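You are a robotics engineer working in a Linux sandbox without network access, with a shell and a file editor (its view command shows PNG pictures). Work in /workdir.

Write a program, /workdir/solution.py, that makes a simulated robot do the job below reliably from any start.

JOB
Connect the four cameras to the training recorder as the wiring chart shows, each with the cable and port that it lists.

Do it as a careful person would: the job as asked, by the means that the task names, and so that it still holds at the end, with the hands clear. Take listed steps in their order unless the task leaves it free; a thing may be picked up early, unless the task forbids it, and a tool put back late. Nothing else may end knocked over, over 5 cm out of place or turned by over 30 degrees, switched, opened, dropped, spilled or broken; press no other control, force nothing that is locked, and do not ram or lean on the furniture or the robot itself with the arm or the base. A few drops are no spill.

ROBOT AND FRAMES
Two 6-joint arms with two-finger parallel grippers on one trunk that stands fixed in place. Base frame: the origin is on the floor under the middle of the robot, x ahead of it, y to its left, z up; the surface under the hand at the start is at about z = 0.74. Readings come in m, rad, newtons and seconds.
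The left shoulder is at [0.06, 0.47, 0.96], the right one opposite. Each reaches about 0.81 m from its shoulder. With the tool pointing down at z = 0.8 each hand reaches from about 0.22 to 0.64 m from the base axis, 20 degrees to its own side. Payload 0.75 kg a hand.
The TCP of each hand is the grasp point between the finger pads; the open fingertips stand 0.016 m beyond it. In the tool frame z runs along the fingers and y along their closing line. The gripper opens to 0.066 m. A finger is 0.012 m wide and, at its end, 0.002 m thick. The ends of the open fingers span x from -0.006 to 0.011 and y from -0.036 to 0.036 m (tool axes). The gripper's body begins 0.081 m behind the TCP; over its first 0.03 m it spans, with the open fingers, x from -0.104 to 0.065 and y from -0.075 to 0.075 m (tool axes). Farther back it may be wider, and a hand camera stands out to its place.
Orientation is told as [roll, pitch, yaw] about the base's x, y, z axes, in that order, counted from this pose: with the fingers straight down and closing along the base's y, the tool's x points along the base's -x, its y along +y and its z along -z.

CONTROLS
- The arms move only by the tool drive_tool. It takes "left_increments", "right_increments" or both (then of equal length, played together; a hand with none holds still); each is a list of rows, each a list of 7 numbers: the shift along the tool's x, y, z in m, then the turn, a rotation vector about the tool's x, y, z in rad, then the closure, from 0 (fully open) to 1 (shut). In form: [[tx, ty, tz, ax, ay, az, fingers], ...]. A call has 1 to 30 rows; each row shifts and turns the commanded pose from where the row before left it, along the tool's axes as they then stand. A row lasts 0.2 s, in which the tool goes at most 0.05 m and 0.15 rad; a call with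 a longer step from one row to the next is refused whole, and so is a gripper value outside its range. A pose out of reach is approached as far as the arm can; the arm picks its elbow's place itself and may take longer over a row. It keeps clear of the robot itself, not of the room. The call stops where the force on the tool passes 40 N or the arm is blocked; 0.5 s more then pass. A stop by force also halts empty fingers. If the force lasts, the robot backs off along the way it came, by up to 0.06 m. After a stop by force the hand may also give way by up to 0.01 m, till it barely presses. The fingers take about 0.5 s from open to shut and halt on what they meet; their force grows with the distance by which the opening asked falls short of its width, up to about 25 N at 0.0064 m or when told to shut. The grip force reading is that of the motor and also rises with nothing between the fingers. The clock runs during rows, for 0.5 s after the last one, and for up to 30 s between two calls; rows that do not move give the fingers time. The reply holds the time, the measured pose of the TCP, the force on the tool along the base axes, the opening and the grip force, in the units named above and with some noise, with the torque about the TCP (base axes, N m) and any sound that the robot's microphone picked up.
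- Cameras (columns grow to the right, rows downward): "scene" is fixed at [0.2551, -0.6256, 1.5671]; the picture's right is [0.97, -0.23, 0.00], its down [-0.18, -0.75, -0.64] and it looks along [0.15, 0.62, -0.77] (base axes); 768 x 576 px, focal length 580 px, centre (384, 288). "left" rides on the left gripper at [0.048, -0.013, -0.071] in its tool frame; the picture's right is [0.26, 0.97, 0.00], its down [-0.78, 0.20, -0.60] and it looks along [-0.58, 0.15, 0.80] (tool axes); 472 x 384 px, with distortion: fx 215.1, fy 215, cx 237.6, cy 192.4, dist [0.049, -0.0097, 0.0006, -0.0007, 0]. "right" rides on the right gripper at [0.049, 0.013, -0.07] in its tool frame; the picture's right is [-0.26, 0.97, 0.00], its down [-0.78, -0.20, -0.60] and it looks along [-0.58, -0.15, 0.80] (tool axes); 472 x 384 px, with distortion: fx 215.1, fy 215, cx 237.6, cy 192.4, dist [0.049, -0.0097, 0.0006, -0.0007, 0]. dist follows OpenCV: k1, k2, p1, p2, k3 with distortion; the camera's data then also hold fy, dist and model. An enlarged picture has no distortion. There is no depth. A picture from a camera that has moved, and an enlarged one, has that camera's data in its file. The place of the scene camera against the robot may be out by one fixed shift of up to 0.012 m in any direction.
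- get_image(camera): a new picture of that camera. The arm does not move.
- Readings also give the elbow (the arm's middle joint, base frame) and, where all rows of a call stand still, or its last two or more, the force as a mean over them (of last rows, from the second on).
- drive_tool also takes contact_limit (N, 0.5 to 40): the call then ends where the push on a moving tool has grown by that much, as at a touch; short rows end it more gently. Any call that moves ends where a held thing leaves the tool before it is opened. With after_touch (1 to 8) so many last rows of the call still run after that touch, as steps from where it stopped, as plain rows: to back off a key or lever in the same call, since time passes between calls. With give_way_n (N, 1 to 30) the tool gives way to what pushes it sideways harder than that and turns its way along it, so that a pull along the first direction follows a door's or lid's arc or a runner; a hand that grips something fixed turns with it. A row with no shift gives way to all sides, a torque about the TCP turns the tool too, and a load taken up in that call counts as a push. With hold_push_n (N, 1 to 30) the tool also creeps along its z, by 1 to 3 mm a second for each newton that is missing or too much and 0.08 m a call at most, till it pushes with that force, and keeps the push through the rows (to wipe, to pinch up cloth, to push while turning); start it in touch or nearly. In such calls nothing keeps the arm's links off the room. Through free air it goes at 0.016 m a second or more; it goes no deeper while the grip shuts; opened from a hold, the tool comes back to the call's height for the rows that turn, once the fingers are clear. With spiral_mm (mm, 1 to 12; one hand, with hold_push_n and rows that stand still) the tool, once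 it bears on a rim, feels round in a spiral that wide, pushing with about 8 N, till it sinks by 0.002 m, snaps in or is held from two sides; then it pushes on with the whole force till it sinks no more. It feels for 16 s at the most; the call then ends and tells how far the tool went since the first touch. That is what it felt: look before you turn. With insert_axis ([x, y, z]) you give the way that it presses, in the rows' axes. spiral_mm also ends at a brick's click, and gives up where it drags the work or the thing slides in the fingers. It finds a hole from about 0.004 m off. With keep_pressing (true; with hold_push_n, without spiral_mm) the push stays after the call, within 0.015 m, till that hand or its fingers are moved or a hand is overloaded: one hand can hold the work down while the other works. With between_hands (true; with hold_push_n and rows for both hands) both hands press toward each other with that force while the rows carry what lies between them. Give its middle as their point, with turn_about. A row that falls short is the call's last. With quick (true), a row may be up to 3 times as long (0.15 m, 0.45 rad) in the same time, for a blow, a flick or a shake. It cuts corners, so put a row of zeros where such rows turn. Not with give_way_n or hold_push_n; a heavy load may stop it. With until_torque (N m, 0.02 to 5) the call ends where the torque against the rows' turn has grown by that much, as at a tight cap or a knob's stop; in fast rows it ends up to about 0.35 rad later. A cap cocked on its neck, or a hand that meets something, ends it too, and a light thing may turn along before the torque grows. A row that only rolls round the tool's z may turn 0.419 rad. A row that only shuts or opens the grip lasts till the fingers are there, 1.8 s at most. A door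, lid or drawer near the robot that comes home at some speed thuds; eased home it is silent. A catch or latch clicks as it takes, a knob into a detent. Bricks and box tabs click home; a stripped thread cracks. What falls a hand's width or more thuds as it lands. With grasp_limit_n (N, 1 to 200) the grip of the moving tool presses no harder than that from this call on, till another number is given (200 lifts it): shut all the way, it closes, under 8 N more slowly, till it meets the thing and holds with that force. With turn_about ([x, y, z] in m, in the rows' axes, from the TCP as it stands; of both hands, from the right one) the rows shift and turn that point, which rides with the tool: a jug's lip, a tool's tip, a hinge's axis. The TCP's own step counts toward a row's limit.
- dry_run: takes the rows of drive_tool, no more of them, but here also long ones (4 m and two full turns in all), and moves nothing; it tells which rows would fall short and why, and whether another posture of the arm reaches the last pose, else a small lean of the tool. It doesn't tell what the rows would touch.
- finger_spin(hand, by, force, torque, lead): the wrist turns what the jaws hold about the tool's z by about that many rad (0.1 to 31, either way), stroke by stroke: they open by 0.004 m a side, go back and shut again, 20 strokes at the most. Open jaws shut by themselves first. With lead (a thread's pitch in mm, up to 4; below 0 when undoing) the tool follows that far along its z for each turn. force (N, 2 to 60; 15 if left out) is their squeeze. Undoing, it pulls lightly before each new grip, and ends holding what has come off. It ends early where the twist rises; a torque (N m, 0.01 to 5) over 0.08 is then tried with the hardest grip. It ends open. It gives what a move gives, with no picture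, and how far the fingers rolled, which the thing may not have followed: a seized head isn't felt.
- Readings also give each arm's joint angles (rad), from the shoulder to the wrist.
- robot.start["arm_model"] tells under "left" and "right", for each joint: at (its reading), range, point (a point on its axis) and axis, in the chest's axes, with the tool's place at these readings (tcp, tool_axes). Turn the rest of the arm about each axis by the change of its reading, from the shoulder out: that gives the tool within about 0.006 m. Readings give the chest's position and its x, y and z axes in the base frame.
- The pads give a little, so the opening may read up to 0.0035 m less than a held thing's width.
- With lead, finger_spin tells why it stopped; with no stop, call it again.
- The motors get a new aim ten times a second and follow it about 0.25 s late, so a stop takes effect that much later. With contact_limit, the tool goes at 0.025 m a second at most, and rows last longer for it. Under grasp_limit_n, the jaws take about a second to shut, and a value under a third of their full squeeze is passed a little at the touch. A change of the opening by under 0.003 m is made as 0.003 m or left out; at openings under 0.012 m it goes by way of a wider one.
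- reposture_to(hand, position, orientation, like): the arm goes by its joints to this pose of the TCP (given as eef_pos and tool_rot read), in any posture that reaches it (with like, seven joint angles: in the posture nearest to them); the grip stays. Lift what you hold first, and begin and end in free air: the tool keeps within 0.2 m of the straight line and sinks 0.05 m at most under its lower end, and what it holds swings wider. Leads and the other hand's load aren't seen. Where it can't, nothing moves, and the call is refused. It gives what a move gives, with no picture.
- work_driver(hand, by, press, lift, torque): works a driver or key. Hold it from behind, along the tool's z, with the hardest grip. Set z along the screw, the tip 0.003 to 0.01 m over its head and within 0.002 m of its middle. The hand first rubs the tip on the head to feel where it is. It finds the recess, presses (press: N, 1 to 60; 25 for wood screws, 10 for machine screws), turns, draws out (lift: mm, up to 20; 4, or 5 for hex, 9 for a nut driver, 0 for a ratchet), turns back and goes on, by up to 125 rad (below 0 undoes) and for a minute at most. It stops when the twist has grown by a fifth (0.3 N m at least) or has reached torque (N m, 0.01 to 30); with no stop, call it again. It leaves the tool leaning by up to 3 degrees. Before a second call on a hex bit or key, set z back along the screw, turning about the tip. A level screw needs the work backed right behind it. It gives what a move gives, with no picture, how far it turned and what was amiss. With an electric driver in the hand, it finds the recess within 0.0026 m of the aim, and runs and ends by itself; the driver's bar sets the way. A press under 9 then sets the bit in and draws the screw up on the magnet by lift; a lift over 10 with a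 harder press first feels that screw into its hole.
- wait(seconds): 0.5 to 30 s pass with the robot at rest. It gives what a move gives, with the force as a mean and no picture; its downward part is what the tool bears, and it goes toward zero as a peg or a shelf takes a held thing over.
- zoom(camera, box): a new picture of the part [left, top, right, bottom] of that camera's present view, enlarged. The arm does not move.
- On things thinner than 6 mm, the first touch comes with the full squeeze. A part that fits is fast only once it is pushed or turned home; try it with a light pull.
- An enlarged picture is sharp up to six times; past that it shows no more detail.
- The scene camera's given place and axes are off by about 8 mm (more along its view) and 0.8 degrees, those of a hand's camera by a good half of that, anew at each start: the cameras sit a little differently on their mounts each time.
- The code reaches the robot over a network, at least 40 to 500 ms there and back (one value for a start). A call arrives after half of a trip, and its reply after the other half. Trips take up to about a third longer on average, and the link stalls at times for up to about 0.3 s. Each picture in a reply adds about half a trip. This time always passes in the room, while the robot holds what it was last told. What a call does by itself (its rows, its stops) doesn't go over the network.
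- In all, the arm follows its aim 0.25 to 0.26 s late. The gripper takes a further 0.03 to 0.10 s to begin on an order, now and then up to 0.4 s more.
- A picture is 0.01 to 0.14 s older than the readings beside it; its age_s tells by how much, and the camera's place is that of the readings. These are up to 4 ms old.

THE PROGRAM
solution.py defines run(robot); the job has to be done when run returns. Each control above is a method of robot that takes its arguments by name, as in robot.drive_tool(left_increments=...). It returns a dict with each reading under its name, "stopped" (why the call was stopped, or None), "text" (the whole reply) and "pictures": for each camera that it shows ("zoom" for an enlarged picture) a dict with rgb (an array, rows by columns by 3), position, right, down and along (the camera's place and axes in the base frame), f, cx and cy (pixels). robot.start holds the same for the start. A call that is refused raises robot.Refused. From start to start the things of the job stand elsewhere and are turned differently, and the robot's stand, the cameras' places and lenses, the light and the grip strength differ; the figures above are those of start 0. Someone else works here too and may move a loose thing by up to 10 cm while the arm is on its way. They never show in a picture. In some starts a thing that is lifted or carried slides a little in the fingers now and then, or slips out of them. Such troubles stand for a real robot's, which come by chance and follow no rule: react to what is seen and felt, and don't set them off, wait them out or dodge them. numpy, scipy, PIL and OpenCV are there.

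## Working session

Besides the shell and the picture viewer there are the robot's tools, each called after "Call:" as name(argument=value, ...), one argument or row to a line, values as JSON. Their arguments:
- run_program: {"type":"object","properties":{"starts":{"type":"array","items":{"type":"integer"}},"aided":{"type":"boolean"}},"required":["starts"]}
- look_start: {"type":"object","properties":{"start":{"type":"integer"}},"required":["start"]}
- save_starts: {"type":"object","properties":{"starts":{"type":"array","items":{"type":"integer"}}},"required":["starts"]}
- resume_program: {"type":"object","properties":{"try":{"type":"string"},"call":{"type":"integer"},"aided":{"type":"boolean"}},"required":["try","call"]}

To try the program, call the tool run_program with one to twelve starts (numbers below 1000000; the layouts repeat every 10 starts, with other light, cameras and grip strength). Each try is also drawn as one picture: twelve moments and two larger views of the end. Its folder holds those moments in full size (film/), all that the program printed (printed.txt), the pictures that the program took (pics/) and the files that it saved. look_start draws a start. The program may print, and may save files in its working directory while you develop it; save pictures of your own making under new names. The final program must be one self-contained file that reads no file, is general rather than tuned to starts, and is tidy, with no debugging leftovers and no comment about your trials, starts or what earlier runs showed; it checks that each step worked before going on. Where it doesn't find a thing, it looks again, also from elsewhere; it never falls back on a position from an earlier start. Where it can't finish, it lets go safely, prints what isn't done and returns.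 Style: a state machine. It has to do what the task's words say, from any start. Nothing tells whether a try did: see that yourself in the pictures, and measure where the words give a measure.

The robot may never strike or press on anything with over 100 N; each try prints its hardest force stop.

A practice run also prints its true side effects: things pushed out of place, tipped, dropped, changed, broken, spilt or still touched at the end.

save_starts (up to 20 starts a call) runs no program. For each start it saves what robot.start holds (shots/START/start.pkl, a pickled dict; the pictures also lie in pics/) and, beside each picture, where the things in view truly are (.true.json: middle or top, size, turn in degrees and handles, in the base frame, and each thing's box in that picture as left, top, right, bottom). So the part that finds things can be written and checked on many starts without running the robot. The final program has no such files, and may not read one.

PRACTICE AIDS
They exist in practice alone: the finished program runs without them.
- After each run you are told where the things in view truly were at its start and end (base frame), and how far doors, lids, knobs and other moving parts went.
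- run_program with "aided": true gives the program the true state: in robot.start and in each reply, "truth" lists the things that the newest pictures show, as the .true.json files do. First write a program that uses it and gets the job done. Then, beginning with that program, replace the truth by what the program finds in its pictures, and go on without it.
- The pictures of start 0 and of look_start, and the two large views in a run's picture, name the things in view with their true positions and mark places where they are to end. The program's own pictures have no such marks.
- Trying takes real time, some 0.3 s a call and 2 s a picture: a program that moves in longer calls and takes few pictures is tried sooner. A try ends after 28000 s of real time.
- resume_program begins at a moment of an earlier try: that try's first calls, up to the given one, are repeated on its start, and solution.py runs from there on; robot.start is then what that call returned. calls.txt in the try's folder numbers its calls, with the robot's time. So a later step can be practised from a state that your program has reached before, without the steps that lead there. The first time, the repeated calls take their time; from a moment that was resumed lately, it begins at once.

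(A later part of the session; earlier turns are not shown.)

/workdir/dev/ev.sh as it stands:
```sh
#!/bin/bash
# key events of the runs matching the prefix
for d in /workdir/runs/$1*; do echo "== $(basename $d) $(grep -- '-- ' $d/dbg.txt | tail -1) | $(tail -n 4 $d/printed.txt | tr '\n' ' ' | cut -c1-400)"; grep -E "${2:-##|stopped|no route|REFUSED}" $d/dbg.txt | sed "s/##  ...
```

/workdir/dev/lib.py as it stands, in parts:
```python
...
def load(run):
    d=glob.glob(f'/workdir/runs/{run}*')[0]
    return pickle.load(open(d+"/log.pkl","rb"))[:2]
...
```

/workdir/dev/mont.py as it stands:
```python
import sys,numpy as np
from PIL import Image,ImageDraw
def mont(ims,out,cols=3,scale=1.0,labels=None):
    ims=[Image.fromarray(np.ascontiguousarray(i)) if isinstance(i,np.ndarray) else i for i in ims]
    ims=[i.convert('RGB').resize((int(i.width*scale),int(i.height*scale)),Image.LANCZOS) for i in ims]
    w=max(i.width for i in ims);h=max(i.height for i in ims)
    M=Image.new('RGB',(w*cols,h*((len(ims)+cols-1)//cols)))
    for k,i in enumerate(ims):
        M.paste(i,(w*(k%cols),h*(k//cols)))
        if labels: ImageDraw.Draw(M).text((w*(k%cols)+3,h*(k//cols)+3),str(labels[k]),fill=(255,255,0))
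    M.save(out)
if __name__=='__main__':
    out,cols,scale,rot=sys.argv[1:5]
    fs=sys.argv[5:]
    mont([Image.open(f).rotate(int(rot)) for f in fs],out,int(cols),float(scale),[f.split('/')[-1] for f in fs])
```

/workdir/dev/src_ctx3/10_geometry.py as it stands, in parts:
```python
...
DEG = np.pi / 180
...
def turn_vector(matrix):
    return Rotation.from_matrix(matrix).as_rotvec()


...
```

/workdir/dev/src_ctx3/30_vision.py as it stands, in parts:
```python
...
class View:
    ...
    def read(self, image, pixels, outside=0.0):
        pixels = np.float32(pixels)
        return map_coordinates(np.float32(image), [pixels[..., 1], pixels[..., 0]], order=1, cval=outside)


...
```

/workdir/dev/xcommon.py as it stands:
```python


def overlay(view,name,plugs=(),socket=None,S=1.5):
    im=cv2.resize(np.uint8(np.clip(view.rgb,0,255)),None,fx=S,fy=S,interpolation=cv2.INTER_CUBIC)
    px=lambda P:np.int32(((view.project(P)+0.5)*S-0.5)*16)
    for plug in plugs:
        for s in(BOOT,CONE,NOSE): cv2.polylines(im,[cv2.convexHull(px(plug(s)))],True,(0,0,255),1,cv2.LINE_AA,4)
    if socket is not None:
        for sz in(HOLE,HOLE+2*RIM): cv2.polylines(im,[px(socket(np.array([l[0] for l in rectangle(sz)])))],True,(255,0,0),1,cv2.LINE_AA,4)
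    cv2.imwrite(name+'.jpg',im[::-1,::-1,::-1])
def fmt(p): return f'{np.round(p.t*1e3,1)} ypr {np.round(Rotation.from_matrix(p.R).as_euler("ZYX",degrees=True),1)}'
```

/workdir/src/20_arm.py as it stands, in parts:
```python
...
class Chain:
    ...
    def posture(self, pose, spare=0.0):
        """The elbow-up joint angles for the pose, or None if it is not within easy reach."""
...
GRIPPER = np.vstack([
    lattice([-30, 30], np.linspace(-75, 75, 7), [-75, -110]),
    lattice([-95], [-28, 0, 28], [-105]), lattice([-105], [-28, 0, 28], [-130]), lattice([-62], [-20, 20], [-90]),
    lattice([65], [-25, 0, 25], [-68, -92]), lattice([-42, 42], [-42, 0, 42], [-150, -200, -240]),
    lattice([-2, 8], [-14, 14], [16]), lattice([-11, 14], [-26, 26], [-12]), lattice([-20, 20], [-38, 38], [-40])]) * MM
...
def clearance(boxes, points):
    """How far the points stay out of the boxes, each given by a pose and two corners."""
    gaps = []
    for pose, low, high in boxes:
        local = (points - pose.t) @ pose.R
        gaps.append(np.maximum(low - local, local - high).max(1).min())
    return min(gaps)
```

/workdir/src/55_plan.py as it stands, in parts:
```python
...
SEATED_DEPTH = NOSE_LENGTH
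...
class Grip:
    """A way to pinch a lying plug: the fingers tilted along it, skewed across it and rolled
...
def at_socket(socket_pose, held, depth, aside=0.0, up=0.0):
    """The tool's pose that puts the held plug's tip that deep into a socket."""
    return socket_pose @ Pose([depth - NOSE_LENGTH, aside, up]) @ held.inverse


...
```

```bash
cd /workdir; cat >> dev/lib.py <<'EOF'
import io as _io
class _U(pickle.Unpickler):
    def persistent_load(s,n): return globals()[n]
def snap(run,idx=None):
    d=glob.glob(f'/workdir/runs/{run}*')[0]
    start,log,snaps=pickle.load(open(d+'/log.pkl','rb'))
    k=sorted(snaps)[0] if idx is None else idx
    return _U(_io.BytesIO(snaps[k][1])).load()
EOF
cat > /tmp/a.py <<'EOF'
exec(open('/workdir/dev/lib.py').read())
for run in ('027_start0','027_start15'):
    job=snap(run)
    for h in job.hands: print(h.side,'twist',turn_vector(h.chain.twist.R)/DEG, 'limits',np.round(h.chain.limits/DEG).tolist())
    for s in job.sockets:
        print(s.name,{k:fmt(p) for k,p in s.poses.items()})
        for h in job.hands:
            if h.side in s.poses:
                out=[]
                for tilt in (8,17,25,32,40):
                    g=Grip(tilt)
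                    r=[]
                    for d in (SEATED_DEPTH,-0.04):
                        p=at_socket(s.poses[h.side],g.held,d)
                        q=h.chain.posture(p)
                        r.append(('-' if q is None else f'{q[4]/DEG:.0f}/{q[3]/DEG:.0f}')+f' c{clearance(h.obstacles,p(GRIPPER))*1e3:.0f}')
                    out.append(f'{tilt}:{r}')
                print('    ',h.side,*out)
EOF
python3 /tmp/a.py | cut -c1-260
```

```text
left twist [ 0.  0. -1.] limits [[-175.0, 175.0], [-104.0, 70.0], [2.0, 178.0], [-175.0, 175.0], [-105.0, 126.0], [-175.0, 175.0]]
right twist [ 0.   0.  -2.6] limits [[-175.0, 175.0], [-104.0, 70.0], [2.0, 178.0], [-175.0, 175.0], [-105.0, 126.0], [-175.0, 175.0]]
the purple cable's camera {'right': '[ 461.2 -417.6  767.6] ypr [-0.9  0.1 -0.4]'}
     right 8:['32/-3 c-16', '26/-4 c7'] 17:['18/-11 c-5', '13/-17 c19'] 25:['7/-43 c-1', '6/-91 c26'] 32:['9/-133 c5', '- c38'] 40:['- c8', '- c48']
the purple cable's recorder port {'right': '[461.3 -18.6 771.4] ypr [-0.1 -0.6  0.9]', 'left': '[462.1 -30.3 775.9] ypr [-1.1 -1.5 -0.8]'}
     left 8:['- c5', '70/-8 c51'] 17:['69/-16 c6', '61/-18 c60'] 25:['60/-25 c7', '56/-28 c60'] 32:['55/-35 c7', '53/-38 c60'] 40:['52/-48 c7', '52/-50 c48']
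     right 8:['68/-7 c2', '60/-8 c50'] 17:['58/-16 c7', '53/-18 c60'] 25:['51/-27 c7', '48/-30 c60'] 32:['47/-38 c7', '46/-41 c61'] 40:['45/-52 c8', '46/-55 c48']
the orange cable's camera {'right': '[ 462.1 -271.5  770.2] ypr [-0.5 -1.   0.8]'}
     right 8:['37/-6 c-15', '31/-8 c9'] 17:['26/-20 c-2', '22/-27 c21'] 25:['19/-46 c1', '18/-59 c28'] 32:['18/-79 c7', '21/-89 c41'] 40:['25/-108 c8', '29/-110 c45']
the orange cable's recorder port {'right': '[461.  -89.5 770.6] ypr [-0.5 -0.5  0.5]', 'left': '[ 459.8 -101.4  777.7] ypr [-1.6 -1.9 -1.2]'}
     left 8:['- c6', '- c52'] 17:['- c7', '- c60'] 25:['- c7', '- c61'] 32:['- c7', '- c61'] 40:['- c8', '- c48']
     right 8:['56/-7 c2', '50/-8 c50'] 17:['47/-18 c7', '43/-21 c60'] 25:['41/-31 c7', '39/-35 c60'] 32:['38/-45 c7', '38/-49 c61'] 40:['38/-62 c8', '40/-64 c48']
the green cable's camera {'left': '[461.7 186.6 773. ] ypr [-1.1 -0.8 -0.7]'}
     left 8:['44/-7 c-15', '39/-8 c9'] 17:['34/-19 c-0', '31/-24 c24'] 25:['28/-37 c4', '26/-45 c31'] 32:['25/-59 c6', '27/-66 c40'] 40:['28/-84 c8', '31/-87 c49']
the green cable's recorder port {'right': '[461.3  16.9 772.1] ypr [-0.1 -0.6  0.9]', 'left': '[463.4   5.5 775. ] ypr [-0.9 -1.4 -0.6]'}
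     left 8:['71/-7 c4', '63/-8 c50'] 17:['60/-17 c6', '55/-19 c58'] 25:['53/-27 c6', '50/-30 c60'] 32:['49/-38 c7', '48/-41 c60'] 40:['47/-52 c7', '48/-54 c48']
     right 8:['- c2', '68/-7 c51'] 17:['66/-15 c7', '60/-17 c60'] 25:['58/-25 c7', '54/-28 c61'] 32:['53/-35 c7', '52/-38 c61'] 40:['51/-48 c8', '51/-50 c48']
the red cable's camera {'left': '[461.5 321.9 772.7] ypr [-1.1 -0.4 -0.6]'}
     left 8:['35/-4 c-16', '29/-6 c8'] 17:['23/-16 c-1', '18/-23 c24'] 25:['14/-44 c4', '13/-65 c31'] 32:['13/-93 c5', '17/-107 c39'] 40:['22/-127 c8', '27/-128 c51']
the red cable's recorder port {'right': '[461.1 -54.  771.1] ypr [-0.3 -0.6  0.7]', 'left': '[461.2 -65.9 776.6] ypr [-1.3 -1.5 -1. ]'}
     left 8:['- c5', '- c51'] 17:['- c6', '71/-17 c60'] 25:['- c7', '64/-26 c60'] 32:['- c7', '60/-35 c60'] 40:['59/-43 c7', '57/-47 c49']
     right 8:['61/-7 c2', '55/-8 c51'] 17:['52/-17 c7', '48/-20 c60'] 25:['45/-29 c7', '43/-32 c61'] 32:['42/-41 c7', '42/-45 c61'] 40:['41/-57 c8', '43/-59 c48']
left twist [ 0.   0.  -1.6] limits [[-175.0, 175.0], [-104.0, 70.0], [2.0, 178.0], [-175.0, 175.0], [-105.0, 126.0], [-175.0, 175.0]]
right twist [ 0.   0.  -6.2] limits [[-175.0, 175.0], [-104.0, 70.0], [2.0, 178.0], [-175.0, 175.0], [-105.0, 126.0], [-175.0, 175.0]]
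the purple cable's camera {}
the purple cable's recorder port {'right': '[512.5  22.2 771.2] ypr [-1.6  1.4  2.1]', 'left': '[517.7  16.8 780.3] ypr [-2.3 -4.2  1.5]'}
     left 8:['- c2', '67/-11 c49'] 17:['65/-18 c2', '57/-21 c55'] 25:['55/-28 c2', '51/-32 c56'] 32:['50/-39 c3', '47/-44 c56'] 40:['46/-53 c3', '46/-58 c56']
     right 8:['- c1', '- c48'] 17:['- c5', '69/-13 c58'] 25:['- c7', '61/-22 c60'] 32:['61/-28 c7', '56/-32 c61'] 40:['55/-40 c8', '53/-44 c61']
the orange cable's camera {'right': '[ 514.  -234.7  771.2] ypr [-2.2  0.9  2.3]'}
     right 8:['47/-2 c-18', '41/-3 c6'] 17:['35/-12 c-3', '30/-16 c22'] 25:['26/-28 c2', '24/-36 c29'] 32:['22/-51 c3', '21/-62 c36'] 40:['22/-83 c8', '25/-90 c57']
the orange cable's recorder port {'right': '[511.2 -49.9 770.8] ypr [-2.   1.4  2. ]', 'left': '[513.7 -54.2 779.3] ypr [-2.7 -4.6  1.1]'}
     left 8:['- c6', '- c50'] 17:['- c7', '- c55'] 25:['- c7', '65/-28 c56'] 32:['- c7', '59/-38 c56'] 40:['- c8', '56/-50 c56']
     right 8:['72/-4 c1', '62/-4 c48'] 17:['59/-12 c5', '53/-14 c57'] 25:['51/-22 c6', '47/-26 c60'] 32:['45/-33 c6', '43/-37 c60'] 40:['42/-48 c7', '42/-52 c60']
the green cable's camera {'left': '[517.8 233.1 775.7] ypr [-3.6 -2.3  1.8]'}
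     left 8:['46/-9 c-13', '40/-10 c12'] 17:['34/-19 c0', '30/-24 c26'] 25:['26/-36 c6', '23/-47 c32'] 32:['22/-61 c7', '22/-74 c44'] 40:['23/-93 c8', '27/-101 c56']
the green cable's recorder port {'right': '[514.3  58.2 771.7] ypr [-1.1  1.8  2.3]', 'left': '[515.   51.7 778.7] ypr [-3.3 -3.8  1.2]'}
     left 8:['69/-10 c6', '59/-11 c54'] 17:['56/-19 c7', '50/-22 c60'] 25:['48/-30 c7', '44/-34 c60'] 32:['43/-42 c7', '41/-48 c61'] 40:['40/-59 c8', '41/-64 c61']
     right 8:['- c-0', '- c47'] 17:['- c4', '- c56'] 25:['- c6', '- c59'] 32:['- c6', '- c60'] 40:['- c7', '60/-39 c60']
the red cable's camera {}
the red cable's recorder port {'right': '[511.4 -13.4 770. ] ypr [-1.5  1.4  1.9]', 'left': '[515.9 -18.8 779.7] ypr [-2.6 -4.3  1.2]'}
     left 8:['- c2', '- c49'] 17:['- c2', '64/-20 c55'] 25:['- c2', '56/-30 c55'] 32:['56/-36 c3', '52/-41 c56'] 40:['51/-49 c3', '50/-54 c56']
     right 8:['- c1', '70/-4 c49'] 17:['69/-12 c6', '60/-14 c58'] 25:['58/-21 c7', '53/-24 c61'] 32:['52/-31 c7', '49/-35 c61'] 40:['48/-44 c8', '47/-48 c61']
```

```bash
cd /workdir; ls runs/027_start15 | head; ls runs/027_start15/film | head -20; grep -n "far\|near\|chart\|calibrated" runs/027_start15/dbg.txt | head -30 | cut -c1-260; dev/ev.sh 027_start15 '##|stopped' 110 | head -60
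```

```text
calls.txt
dbg.txt
film
film.png
log.pkl
pics
printed.txt
solution.py
v
00_0s.png
01_51s.png
02_92s.png
03_150s.png
04_237s.png
05_340s.png
06_521s.png
07_689s.png
08_854s.png
09_1052s.png
10_1231s.png
11_1492s.png
2:[4] calibrated left [ 1.152 -5.07  11.105] [1.038 1.003 0.959]
3:[8] calibrated right [-1.233  1.245 -2.242] [1.017 1.014 0.97 ]
4:[8] -- read_chart t 14 cpu 1
5:[10] chart right [-98.507  23.459 140.309  -0.231] [6.71  6.34  6.072 5.711]
6:[13] chart left [-99.832  21.248 141.032  -0.728] [1.975 1.637 1.469 1.091]
8:[15] far 0.3 ["the red cable's camera"]
9:[16] far 0.3 ["the red cable's camera", "the green cable's camera"]
10:[18] far 0.04 ["the green cable's camera", "the green cable's recorder port", "the purple cable's recorder port"]
11:[19] far 0.04 ["the green cable's recorder port", "the purple cable's recorder port", "the red cable's recorder port", "the orange cable's recorder port"]
12:[22] far -0.3 ["the orange cable's camera"]
13:[23] far -0.3 ["the purple cable's camera", "the orange cable's camera"]
15:[25] near right [("the orange cable's camera", '[ 514.  -234.7  771.2] ypr [-2.2  0.9  2.3]')]
16:[27] near right [("the red cable's recorder port", '[512.6 -14.2 772. ] ypr [-2.2  1.4  1.9]'), ("the orange cable's recorder port", '[511.2 -49.9 770.8] ypr [-2.   1.4  2. ]')]
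17:[29] near right [("the purple cable's recorder port", '[510.9  24.1 770.8] ypr [-1.2  1.8  2.1]'), ("the red cable's recorder port", '[509.9 -11.5 769.6] ypr [-1.3  1.8  1.9]')]
18:[31] near right []
19:[33] near right [("the green cable's recorder port", '[514.3  58.2 771.7] ypr [-1.1  1.8  2.3]'), ("the purple cable's recorder port", '[512.5  22.2 771.2] ypr [-1.6  1.4  2.1]'), ("the red cable's recorder port", '[511.4 -13.4 770. ] ypr [-1.5  1.4  1.9]')
20:[36] near left []
21:[38] near left [("the green cable's camera", '[517.8 233.1 775.7] ypr [-3.6 -2.3  1.8]')]
22:[40] near left [("the purple cable's recorder port", '[512.4  16.2 778.4] ypr [-3.5 -4.1  1.2]'), ("the green cable's recorder port", '[515.   51.7 778.7] ypr [-3.3 -3.8  1.2]')]
23:[42] near left [("the orange cable's recorder port", '[513.7 -54.2 779.3] ypr [-2.7 -4.6  1.1]'), ("the red cable's recorder port", '[515.9 -18.8 779.7] ypr [-2.6 -4.3  1.2]'), ("the purple cable's recorder port", '[517.7  16.8 780.3] ypr [-2.3 -4.2  1.5]')
== 027_start15 [832] -- finish t 1487 cpu 37 | Not done: the purple cable's camera is not connected. Not done: the green cable's camera is not connected. Not done: the green cable's recorder port is not connected. Not done: the red cable's camera is not connected. 
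[47] pick purple port right (40, 0, 0) direct [0.411 -0.084] 72 -9.0
[72] [stopped] stopped in row 2 (right hand): force on tool passed its limit at 40 N (readings are from after 
[72] not home [5.6 2.7 4.6]
[76] [stopped] stopped in row 3 (right hand): force on tool passed its limit at 40 N (readings are from after 
[91] [stopped] stopped in row 2 (right hand): force on tool passed its limit at 40 N (readings are from after 
[92] home purple port [15.8 1.1 3.4] face 1.9
[99] pick green port right (25, 0, 0) relay [0.47 -0.015] 88 -8.7
[110] lay down [370. 100. 745.5] ypr [90. 0. 0.]
[121] pick green port left (17, 0, 0) direct [0.433 0.065] 56 -10.2
[133] lay down [270. 140. 745.5] ypr [90. 0. 0.]
[143] pick green port left (25, 0, 0) direct [0.386 0.132] 60 -7.6
[168] [stopped] stopped in row 2 (left hand): force on tool passed its limit at 40 N (readings are from after 
[168] not home [7.5 -0.2 3. ]
[172] [stopped] stopped in row 3 (left hand): force on tool passed its limit at 40 N (readings are from after 
[173] [stopped] stopped in row 4 (left hand): force on tool passed its limit at 40 N (readings are from after 
[173] lay down [270. 240. 745.5] ypr [90. 0. 0.]
[183] pick green camera left (25, 0, 0) direct [0.341 0.149] 120 -8.5
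[195] lay down [270. 260. 745.5] ypr [105. 0. 0.]
[205] pick orange camera left (25, 0, 0) relay [0.425 0.09 ] -96 -7.6
[216] lay down [350. -140. 745.5] ypr [-75. 0. 0.]
[227] pick orange camera right (25, 0, 0) direct [0.36 -0.13] -96 -8.7
[253] home orange camera [14.6 2. 0.9] face 1.1
[260] pick orange port right (25, 15, 0) direct [0.501 -0.115] -40 -19.6
[290] home orange port [16. 0.8 2.2] face 1.9
[298] pick red port left (32, 0, 0) direct [0.335 0.173] -108 -7.8
[322] [stopped] stopped in row 2 (left hand): force on tool passed its limit at 40 N (readings are from after 
[322] not home [10.1 1.6 -1.5]
[325] [stopped] stopped in row 4 (left hand): force on tool passed its limit at 40 N (readings are from after 
[326] [stopped] stopped in row 4 (left hand): force on tool passed its limit at 40 N (readings are from after 
[327] [stopped] stopped in row 3 (left hand): force on tool passed its limit at 40 N (readings are from after 
[327] lay down [290. 160. 745.5] ypr [-105. 0. 0.]
[337] pick red port left (32, 0, 0) direct [0.318 0.135] -80 -7.4
[350] lay down [270. 120. 745.5] ypr [-90. 0. 0.]
[360] pick red port left (32, 0, 0) direct [0.305 0.129] -84 -7.1
[383] [stopped] stopped in row 3 (left hand): force on tool passed its limit at 40 N (readings are from after 
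[383] not home [9.4 1.1 0.3]
[386] [stopped] stopped in row 4 (left hand): force on tool passed its limit at 40 N (readings are from after 
[387] [stopped] stopped in row 3 (left hand): force on tool passed its limit at 40 N (readings are from after 
[388] [stopped] stopped in row 3 (left hand): force on tool passed its limit at 40 N (readings are from after 
[388] lay down [310. 140. 745.5] ypr [-75. 0. 0.]
[389] [stopped] stopped in row 5 (left hand): force on tool passed its limit at 40 N (readings are from after 
[397] pick red port left (32, 0, 0) direct [0.336 0.007] -128 -6.9
[409] lay down [270. 20. 745.5] ypr [-120. 0. 0.]
[419] pick red port left (32, 0, 0) direct [0.298 0.01 ] -124 -6.9
[444] home red port [13.9 1.6 -1. ] face 0.5
[458] pick green camera right (40, 30, 0) relay [0.503 -0.244] -68 -6.4
[462] setback
[468] pick green port right (40, 0, 0) relay [0.488 -0.25 ] -64 -7.8
[470] setback
[476] pick green camera right (40, 0, 0) relay [0.488 -0.25 ] -64 -5.8
[478] setback
[484] pick green port right (40, 0, 0) relay [0.488 -0.25 ] -64 -5.9
[486] setback
[492] pick green camera right (40, 0, 0) relay [0.488 -0.249] -64 -3.9
[494] setback
[500] pick green port right (40, 0, 0) relay [0.488 -0.25 ] -64 -3.8
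[502] setback
[508] pick green camera right (40, 0, 0) relay [0.488 -0.25 ] -64 -1.8
[510] setback
```

```bash
cd /workdir; ls shots/0 shots/0/pics; python3 - <<'EOF'
import cv2,numpy as np,glob
ims=[]
for s in range(10):
    f=glob.glob(f'/workdir/shots/{s}/pics/*scene.png')[0]
    im=cv2.imread(f)[60:460,130:700]
    cv2.putText(im,str(s),(10,30),0,1,(0,0,255),2)
    ims.append(cv2.resize(im,None,fx=0.8,fy=0.8,interpolation=cv2.INTER_AREA))
ims+=[ims[0]*0]*2
cv2.imwrite('/tmp/m.png',np.vstack([np.hstack(ims[i:i+4]) for i in (0,4,8)]))
EOF
```

```text
shots/0:
pics
start.pkl

shots/0/pics:
000_left.json
000_left.png
000_left.true.json
000_right.json
000_right.png
000_right.true.json
000_scene.json
000_scene.png
000_scene.true.json
```

View /tmp/m.png

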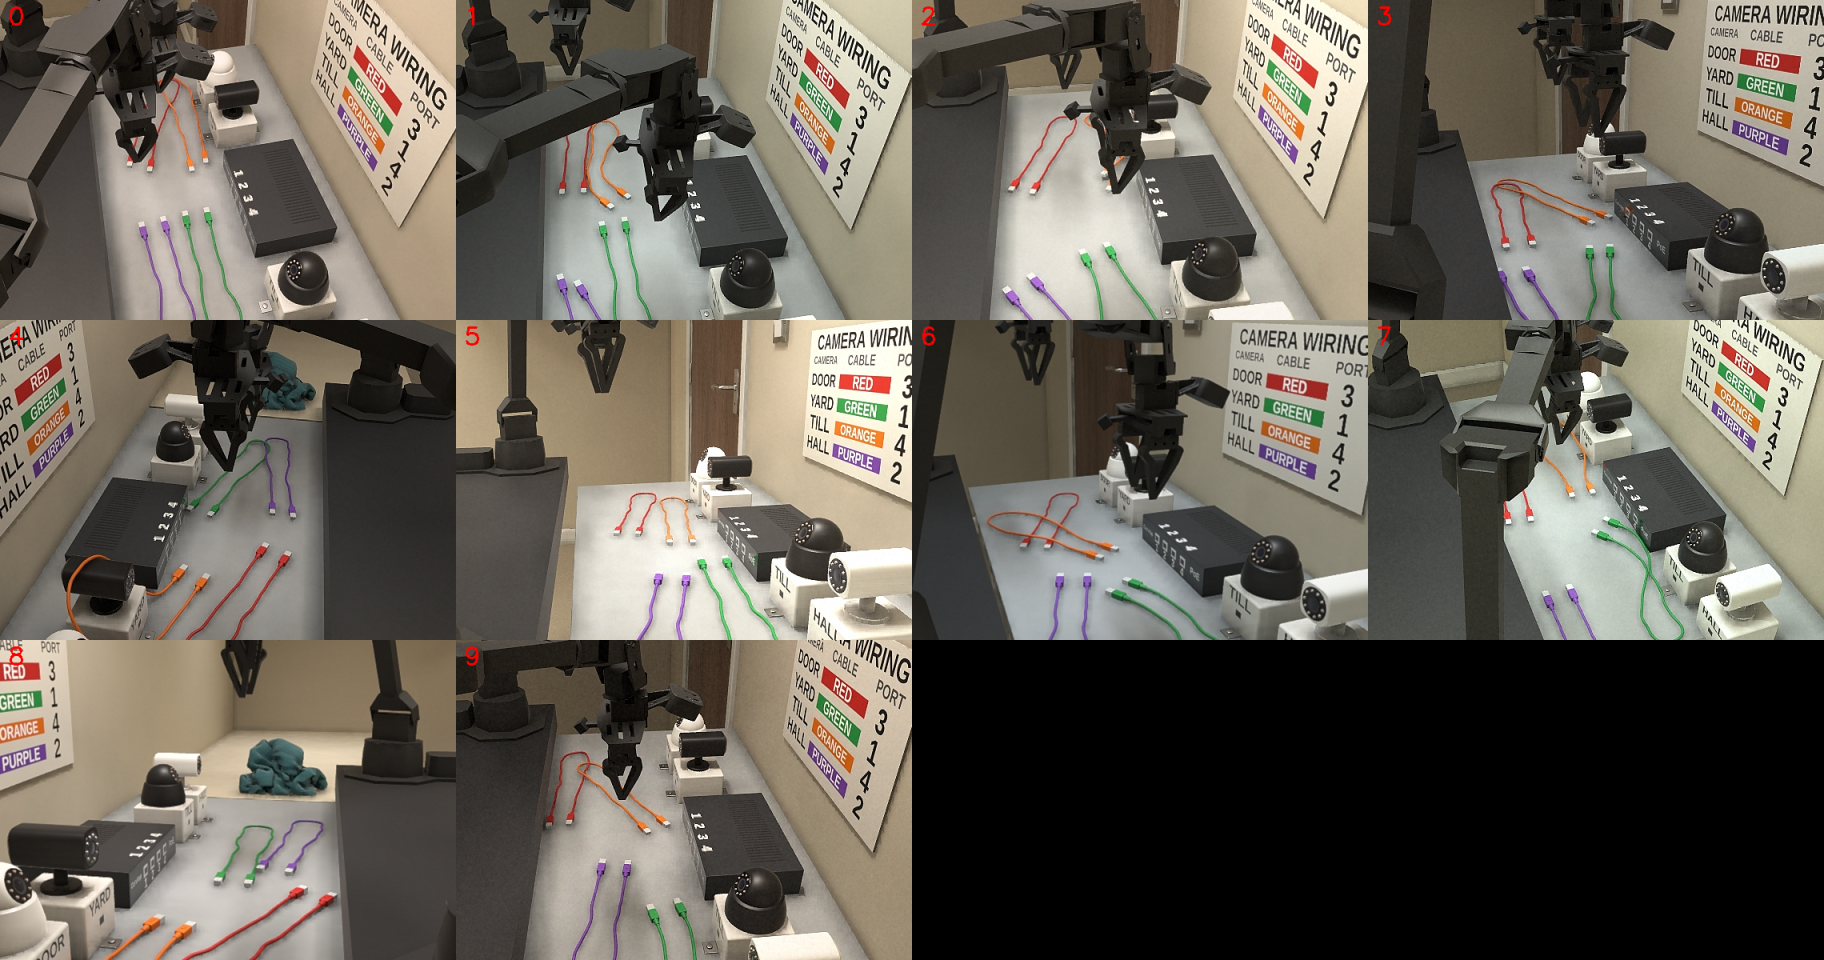

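View /workdir/runs/027_start15/film.png

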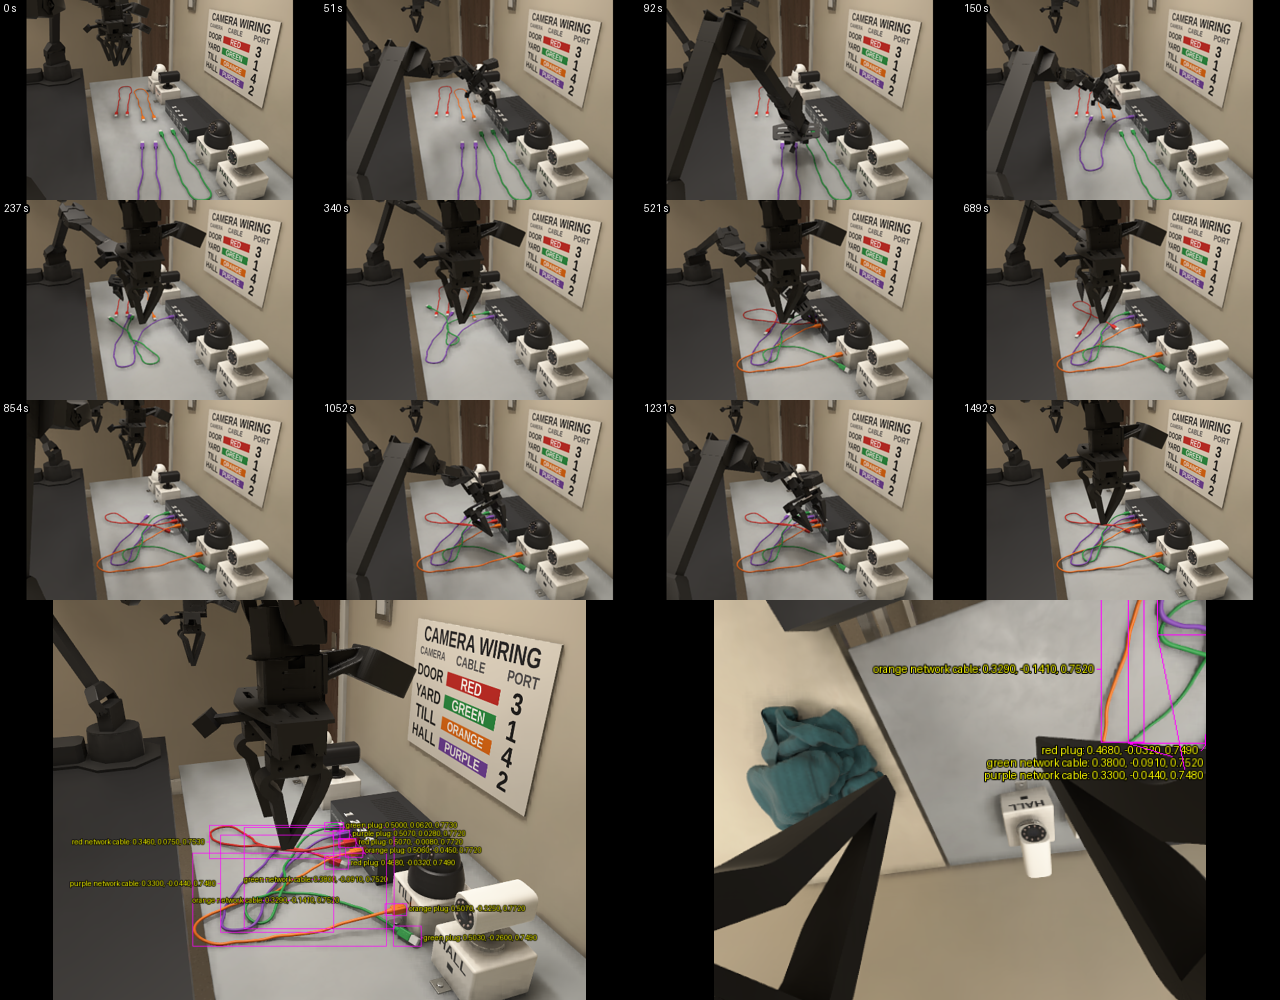

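```bash
cd /workdir; grep -E "held|width|lay down|pick|down \[|opening" runs/027_start15/dbg.txt | sed -n '1,95p' | sed "s/  */ /g; s/\[ /[/g; s/the //g; s/ cable's//; s/recorder //" | grep -v opening | cut -c1-110
```

```text
[47] ## pick purple port right (40, 0, 0) direct [0.411 -0.084] 72 -9.0
[56] down [-0.5 -0.5 0. 0.1 -0.4 1.8]
[57] width 0.013
[59] held 105 0.8 [-0.8 -0.1 0.6] ypr [0.1 -1.7 0.7] w 0.013
[62] held 98 0.88 [-0.3 -0.1 0.4] ypr [0.4 -1.7 0.6] w 0.013
[78] held 58 0.52 [-0.7 1.9 0.9] ypr [6. -3.2 0.8] w 0.013
[78] held 89 0.87 [-0.9 0.1 -1.6] ypr [0.7 4.3 0.2] w 0.013
[99] ## pick green port right (25, 0, 0) relay [0.47 -0.015] 88 -8.7
[107] down [-1.1 -0.4 -0.7 4. -2.7 1.1]
[108] width 0.0139
[110] held 58 0.32 [-3.2 0.4 0.7] ypr [-1.2 -1.6 10.7] w 0.0132
[110] held 156 0.94 [-0.1 1.3 -3.8] ypr [2.5 -3.3 11.3] w 0.0132
[110] ## lay down [370. 100. 745.5] ypr [90. 0. 0.]
[121] ## pick green port left (17, 0, 0) direct [0.433 0.065] 56 -10.2
[130] down [0.1 -1.2 -0.6 1.6 1.5 3.4]
[131] width 0.013
[133] held 179 0.86 [-1.8 -0.1 2.1] ypr [0. -3.7 -2.3] w 0.013
[133] ## lay down [270. 140. 745.5] ypr [90. 0. 0.]
[143] ## pick green port left (25, 0, 0) direct [0.386 0.132] 60 -7.6
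[152] down [1.8 2.1 4.6 -10.2 -2.4 0.8]
[153] width 0.0127
[155] held 6 0.04 [5.1 0.5 -1.2] ypr [1.4 6.9 -0.7] w 0.0127
[155] held 119 0.76 [7.2 -0.7 -4.5] ypr [-1.4 -2.5 -1.8] w 0.0127
[158] held 91 0.96 [5.9 -0.8 -3.8] ypr [-0.2 -2.2 -1.4] w 0.0127
[173] ## lay down [270. 240. 745.5] ypr [90. 0. 0.]
[183] ## pick green camera left (25, 0, 0) direct [0.341 0.149] 120 -8.5
[192] down [0. 0.8 5.5 -2.5 -5.3 6.5]
[193] width 0.0127
[195] held 36 0.18 [-3.5 -0.4 1.3] ypr [0.8 -4.6 1.4] w 0.0127
[195] held 136 0.76 [-1.7 -0.1 -5.4] ypr [0.1 2.7 -0.3] w 0.0127
[195] ## lay down [270. 260. 745.5] ypr [105. 0. 0.]
[205] ## pick orange camera left (25, 0, 0) relay [0.425 0.09 ] -96 -7.6
[213] down [0.2 -0.2 0.6 0.8 -3.2 2.8]
[214] width 0.013
[216] held 120 0.66 [1.1 0. -0.6] ypr [-1. -1.5 0.1] w 0.013
[216] ## lay down [350. -140. 745.5] ypr [-75. 0. 0.]
[227] ## pick orange camera right (25, 0, 0) direct [0.36 -0.13] -96 -8.7
[235] down [-0.1 -0.4 -0.8 0.9 1.6 -1.2]
[236] width 0.013
[238] held 143 0.86 [-1.3 -0.1 -0.8] ypr [-0.4 1.8 1. ] w 0.013
[241] held 104 1.0 [-1.3 -0.1 -0.8] ypr [-0.7 1.7 1. ] w 0.013
[260] ## pick orange port right (25, 15, 0) direct [0.501 -0.115] -40 -19.6
[270] down [1.3 -2.2 2.4 6.8 1. -1.1]
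[271] width 0.0132
[273] held 111 0.87 [9.5 -1.4 -2.3] ypr [-3.4 2.2 -0.6] w 0.0132
[276] held 92 0.88 [9.5 -1.3 -2.2] ypr [-3.3 2.1 -0.5] w 0.013
[298] ## pick red port left (32, 0, 0) direct [0.335 0.173] -108 -7.8
[307] down [0.5 -0.8 -0.1 1.3 0.8 -1.2]
[308] width 0.013
[310] held 140 0.89 [-0.5 -0. -0.6] ypr [0. 2.4 0.2] w 0.013
[313] held 105 0.91 [-0.4 -0.1 -0.7] ypr [-0.3 2.4 0.5] w 0.013
[327] ## lay down [290. 160. 745.5] ypr [-105. 0. 0.]
[337] ## pick red port left (32, 0, 0) direct [0.318 0.135] -80 -7.4
[347] down [4.3 -0.2 1.6 5.5 11. -4.9]
[348] width 0.013
[350] held 77 0.43 [-3.6 -1.2 0.3] ypr [-2.7 -5.4 3.3] w 0.013
[350] held 81 0.46 [-3.6 -1. -0.4] ypr [-2.2 -3.4 2.9] w 0.013
[350] ## lay down [270. 120. 745.5] ypr [-90. 0. 0.]
[360] ## pick red port left (32, 0, 0) direct [0.305 0.129] -84 -7.1
[368] down [0.4 -0.8 0.6 2.7 -0.1 -5.4]
[369] width 0.013
[371] held 141 0.89 [-0.8 0. -1.2] ypr [0.2 3. 0.7] w 0.013
[374] held 107 0.91 [-0.8 0. -1.3] ypr [0. 3. 0.7] w 0.013
[388] ## lay down [310. 140. 745.5] ypr [-75. 0. 0.]
[397] ## pick red port left (32, 0, 0) direct [0.336 0.007] -128 -6.9
[406] down [3.2 -2. 2.6 6.9 2. -3.4]
[407] width 0.013
[409] held 64 0.36 [-3.6 -0.6 -0.6] ypr [-0.6 0.2 -0.7] w 0.013
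[409] held 81 0.43 [-3.4 -1.2 0.7] ypr [-2.5 -8. 1.8] w 0.013
[409] ## lay down [270. 20. 745.5] ypr [-120. 0. 0.]
[419] ## pick red port left (32, 0, 0) direct [0.298 0.01 ] -124 -6.9
[427] down [0.1 -0.1 0.3 5. 1.8 1.7]
[428] width 0.013
[430] held 134 0.88 [-0.1 0. -0.4] ypr [0.1 3.1 0.5] w 0.013
[433] held 111 0.91 [-0.1 -0.1 -0.5] ypr [-0.4 3.1 0.4] w 0.013
[458] ## pick green camera right (40, 30, 0) relay [0.503 -0.244] -68 -6.4
[468] ## pick green port right (40, 0, 0) relay [0.488 -0.25 ] -64 -7.8
[476] ## pick green camera right (40, 0, 0) relay [0.488 -0.25 ] -64 -5.8
[484] ## pick green port right (40, 0, 0) relay [0.488 -0.25 ] -64 -5.9
[492] ## pick green camera right (40, 0, 0) relay [0.488 -0.249] -64 -3.9
[500] ## pick green port right (40, 0, 0) relay [0.488 -0.25 ] -64 -3.8
[508] ## pick green camera right (40, 0, 0) relay [0.488 -0.25 ] -64 -1.8
```

```bash
cd /workdir/runs/027_start15/v; ls | awk -F_ '{n=$1+0} (n>=184&&n<=196)||(n>=338&&n<=351)||(n>=144&&n<=156)' | tr '\n' ' '; python3 ../../../dev/mont.py /tmp/m.png 4 0.62 0 0145_hover.jpg 0147_lying.jpg 0155_held.jpg 0185_hover.jpg 0187_lying.jpg 0195_held.jpg 0341_lying.jpg 0350_held.jpg
```

```text
0145_hover.jpg 0147_lying.jpg 0149_lying.jpg 0155_held.jpg 0185_hover.jpg 0187_lying.jpg 0189_lying.jpg 0195_held.jpg 0339_hover.jpg 0341_lying.jpg 0343_lying.jpg 0350_held.jpg 
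```

View /tmp/m.png

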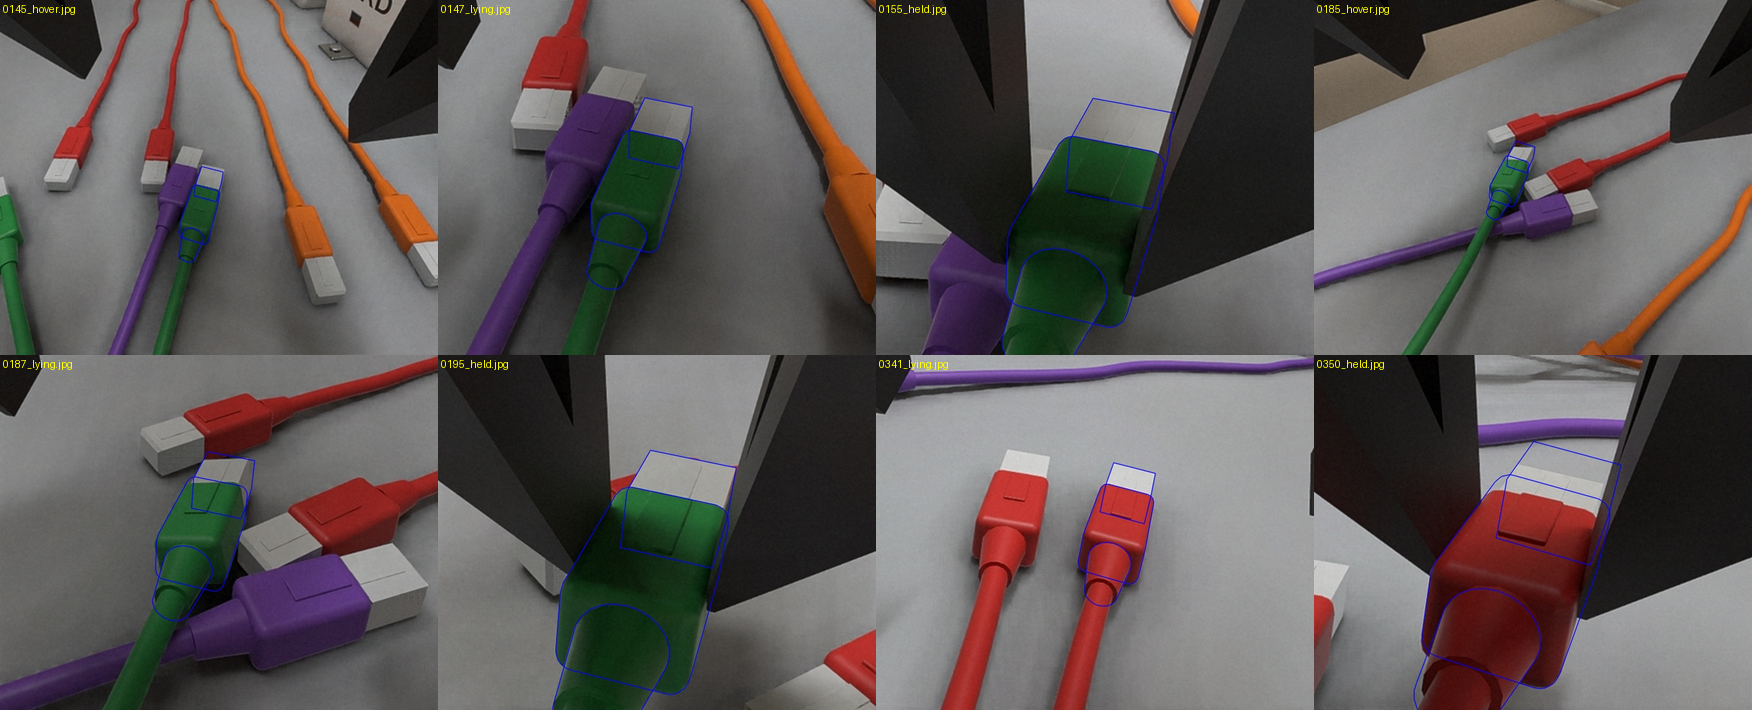

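```bash
cd /workdir; grep -E "\] (enter|seat|socket)" runs/027_start15/dbg.txt | sed "s/  */ /g; s/\[ /[/g" | cut -c1-130 | head -70
```

```text
[62] socket 0.95 94 1.0 [514. 19.7 766.2] ypr [-1.7 1.3 1.6] tip [-27.5 8.2 0.5]
[64] socket 0.94 78 0.99 [518.2 19.2 766.5] ypr [-1.9 1.2 1.6] tip [-16. 2.2 -3.8]
[68] enter [-2.4 1. 4.3] [-1.1 0.6 0.4] [-0.3 2.1 5.4] [2.1 2.3 4.3]
[69] seat 5 [3. 2.5 4.3] [-24.2, -28.4, 7.4]
[70] seat 10 [3.5 2.4 4.3] [-21.9, -16.2, 6.7]
[71] seat 15 [5.2 2.4 4.5] [-13.6, 8.1, 4.8]
[72] seat 16 [5.6 2.7 4.6] [-7.7, -13.5, -0.2]
[78] socket 0.93 117 1.0 [514.2 19.5 766.7] ypr [-2. 0.9 1.4] tip [-22.9 8.8 -5.8]
[80] socket 0.88 66 1.0 [514.6 18.3 765.9] ypr [-2.2 0.8 1.3] tip [-11.9 6. -0.8]
[84] enter [-4. -1.2 2. ] [-0.4 -1.9 2.6] [1.9 -2.2 3.1] [3.7 0.2 1. ]
[85] seat 5 [5.2 0.5 0.8] [-17.3, -22.3, 4.5]
[86] seat 10 [7.4 0.6 1.2] [-18.6, -17.1, 2.7]
[87] seat 11 [9. 0.6 1.2] [-13.8, -4.8, 1.3]
[88] seat 12 [9.4 0.6 1.1] [-17.9, -7.8, 3.9]
[89] seat 17 [10.2 0.7 1.1] [-16.1, 4.8, 2.6]
[90] seat 22 [13.4 0.4 2.5] [-28.5, -16.1, 1.0]
[91] seat 23 [15.7 0.9 3.4] [-8.0, -11.9, 1.1]
[158] socket 0.9 120 1.0 [515.3 50.2 779.6] ypr [-3.1 -4.2 1.2] tip [-29.5 -3.4 -7.4]
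[160] socket 0.88 114 1.0 [515.1 51.7 778.4] ypr [-2.9 -4.5 1.3] tip [-9.2 -5.9 -2.4]
[164] enter [-2.8 0.1 4.6] [-0.9 0.4 2.6] [-0.7 0.3 2.5] [1.3 -0.5 0.7]
[165] seat 5 [2.4 -0.2 0.4] [-17.4, 15.5, 0.7]
[166] seat 10 [6.1 0.2 2.5] [-21.8, 15.6, 1.7]
[167] seat 11 [6.6 -0.1 3.1] [-28.8, 21.3, 1.2]
[168] seat 16 [7.5 -0.2 3. ] [2.5, -3.7, 1.6]
[241] socket 0.97 57 1.0 [513.8 -235.1 770.9] ypr [-2.3 1. 2.3] tip [-26.9 4. -4.9]
[243] socket 0.97 61 1.0 [513.9 -234.2 771.3] ypr [-2.4 1. 2.3] tip [-12.6 3.7 -3.2]
[247] enter [-3.7 -1.4 3.5] [1. 1.3 3.4] [1.1 0.4 2.5] [3.1 0.8 0.8]
[248] seat 5 [6.7 1.2 1. ] [-14.5, -7.4, 0.2]
[249] seat 6 [9.1 1.4 1.1] [-19.5, -8.6, 0.5]
[250] seat 7 [11.3 1.8 1.2] [-20.3, -8.7, 1.0]
[251] seat 8 [12.7 1.7 1.1] [-20.5, -8.3, 1.7]
[252] seat 13 [14.7 1.9 1. ] [-30.0, -9.8, 2.9]
[276] socket 0.91 104 1.0 [514. -54.7 768.3] ypr [-2.1 1. 1.7] tip [-30.4 9.8 -2. ]
[278] socket 0.94 85 1.0 [514.2 -54.1 768.8] ypr [-2.3 0.8 2. ] tip [-12.6 5.2 -3.1]
[283] enter [-2.7 -0.7 3.5] [1.1 -0.2 3. ] [1.9 1.4 4.3] [3.3 -0.6 0.6] [3.6 0.5 -0.9]
[284] seat 5 [6.2 -0. -0.9] [-15.0, -12.4, 3.8]
[285] seat 6 [8.5 -0.1 0. ] [-16.4, -11.2, 3.6]
[286] seat 7 [10. 0.2 0.1] [-22.6, -18.7, 5.3]
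[287] seat 8 [10.9 0.2 0.2] [-24.5, -19.4, 7.6]
[288] seat 13 [13.9 0.4 1.9] [-24.4, -14.4, 3.2]
[289] seat 14 [16.1 0.5 2.3] [-27.7, -17.2, 3.1]
[313] socket 0.93 102 1.0 [512.7 -23.3 780.5] ypr [-2.6 -4.2 1. ] tip [-23.8 -1.7 -5.6]
[315] socket 0.91 108 1.0 [512.5 -22.6 780. ] ypr [-2.5 -4.3 1.1] tip [-10.9 -5.2 -3.6]
[319] enter [-2.5 -0. 3.1] [0.2 0.5 0.4] [1.6 1.7 0.4] [4.5 0.9 -1.3]
[320] seat 5 [6.5 1.3 -1.4] [-18.0, 20.7, 4.3]
[321] seat 6 [7.9 1.3 -1.6] [-22.4, 24.8, 5.4]
[322] seat 11 [10.1 1.6 -1.5] [-4.1, 7.4, 2.0]
[374] socket 0.92 103 1.0 [512.4 -23.4 780.5] ypr [-2.6 -4.2 1. ] tip [-23.5 -1.7 -5.3]
[376] socket 0.91 98 1.0 [512.5 -22.2 780.1] ypr [-2.4 -4.4 1.1] tip [-11.4 -5.7 -3.2]
[380] enter [-2.6 -0.3 4.4] [-0.2 0.9 0.7] [0.6 1.1 0.9] [3.8 0.6 -1. ]
[381] seat 5 [6.4 1. -1.2] [-16.9, 20.4, 5.1]
[382] seat 6 [7.8 1. -1.2] [-19.9, 20.8, 5.3]
[383] seat 11 [9.4 1.1 0.3] [-2.5, 3.3, 0.6]
[433] socket 0.91 115 1.0 [512.3 -23.4 780.7] ypr [-2.5 -4.3 1. ] tip [-21. -2.5 -4.3]
[435] socket 0.92 88 1.0 [512.7 -22.5 780.4] ypr [-2.3 -4.4 1.1] tip [-10.8 -5.6 -1.9]
[439] enter [-4.9 0.6 5. ] [0.5 -0.5 4. ] [0.5 -0.4 4.6] [2.2 1.1 -0.8]
[440] seat 5 [5.1 1.3 -0.5] [-16.0, 17.3, 3.1]
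[441] seat 6 [7.7 1.4 -0.6] [-17.4, 14.9, 2.4]
[442] seat 7 [8.9 1.3 -0.8] [-25.0, 26.0, 4.4]
[443] seat 12 [13.2 1.7 -1. ] [-21.1, 15.0, 1.0]
```

```bash
cd /workdir; python3 - <<'EOF' | head -30
import json
t=json.load(open('shots/5/pics/000_scene.true.json'))
for e in (t if isinstance(t,list) else t.get('things',t)):
    print(str(e)[:260])
EOF
```

```text
{'name': 'red network cable', 'centre': [0.364, 0.34, 0.743], 'corners': [[0.303, 0.192, 0.745], [0.349, 0.18, 0.745], [0.419, 0.465, 0.742], [0.375, 0.477, 0.742]], 'top_z': 0.745, 'box': [335, 276, 381, 319]}
{'name': 'red plug', 'centre': [0.297, 0.169, 0.745], 'size': [0.014, 0.011, 0.047], 'yaw': 166.0, 'tilt': 90, 'foot_top_z': [0.74, 0.751], 'box': [327, 317, 337, 330]}
{'name': 'red plug', 'centre': [0.344, 0.157, 0.745], 'size': [0.014, 0.011, 0.047], 'yaw': 166.0, 'tilt': 90, 'foot_top_z': [0.74, 0.751], 'box': [354, 318, 364, 331]}
{'name': 'green network cable', 'centre': [0.455, -0.222, 0.743], 'corners': [[0.43, -0.36, 0.742], [0.476, -0.361, 0.742], [0.486, -0.064, 0.745], [0.438, -0.062, 0.745]], 'top_z': 0.745, 'box': [439, 368, 553, 506]}
{'name': 'green plug', 'centre': [0.439, -0.039, 0.745], 'size': [0.014, 0.011, 0.047], 'yaw': -3.0, 'tilt': 90, 'foot_top_z': [0.74, 0.751], 'box': [431, 356, 444, 373]}
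{'name': 'green plug', 'centre': [0.487, -0.041, 0.745], 'size': [0.014, 0.011, 0.047], 'yaw': -3.0, 'tilt': 90, 'foot_top_z': [0.74, 0.751], 'box': [462, 355, 475, 371]}
{'name': 'orange network cable', 'centre': [0.447, 0.273, 0.743], 'corners': [[0.404, 0.118, 0.745], [0.451, 0.112, 0.745], [0.48, 0.412, 0.742], [0.445, 0.414, 0.742]], 'top_z': 0.745, 'box': [384, 281, 425, 329]}
{'name': 'orange plug', 'centre': [0.401, 0.094, 0.745], 'size': [0.014, 0.011, 0.047], 'yaw': 173.0, 'tilt': 90, 'foot_top_z': [0.74, 0.751], 'box': [392, 328, 401, 342]}
{'name': 'orange plug', 'centre': [0.448, 0.088, 0.745], 'size': [0.014, 0.011, 0.047], 'yaw': 173.0, 'tilt': 90, 'foot_top_z': [0.74, 0.751], 'box': [420, 328, 430, 341]}
{'name': 'purple network cable', 'centre': [0.325, -0.27, 0.743], 'corners': [[0.269, -0.399, 0.742], [0.313, -0.409, 0.742], [0.39, -0.123, 0.745], [0.344, -0.11, 0.745]], 'top_z': 0.745, 'box': [336, 389, 418, 556]}
{'name': 'purple plug', 'centre': [0.35, -0.088, 0.745], 'size': [0.014, 0.011, 0.047], 'yaw': -16.0, 'tilt': 90, 'foot_top_z': [0.74, 0.751], 'box': [377, 374, 389, 392]}
{'name': 'purple plug', 'centre': [0.397, -0.101, 0.745], 'size': [0.014, 0.011, 0.047], 'yaw': -16.0, 'tilt': 90, 'foot_top_z': [0.74, 0.751], 'box': [412, 375, 423, 394]}
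```

```bash
cd /workdir; python3 - <<'EOF' | head -60
import json,glob,pickle,numpy as np
np.set_printoptions(precision=3,suppress=True,linewidth=200)
for s in range(10):
    st=pickle.load(open(f'shots/{s}/start.pkl','rb'))
    names={}
    for f in glob.glob(f'shots/{s}/pics/*.true.json'):
        for e in json.load(open(f)):
            if 'cable' in e['name'] or 'plug' in e['name']: continue
            names[e['name']]=e
    print(s,np.round(st['chest position'],3),[(n[:14],e.get('centre',e.get('top'))[:2],e.get('yaw')) for n,e in names.items()][:8])
EOF
```

```text
Traceback (most recent call last):
  File "<stdin>", line 8, in <module>
TypeError: string indices must be integers, not 'str'
```

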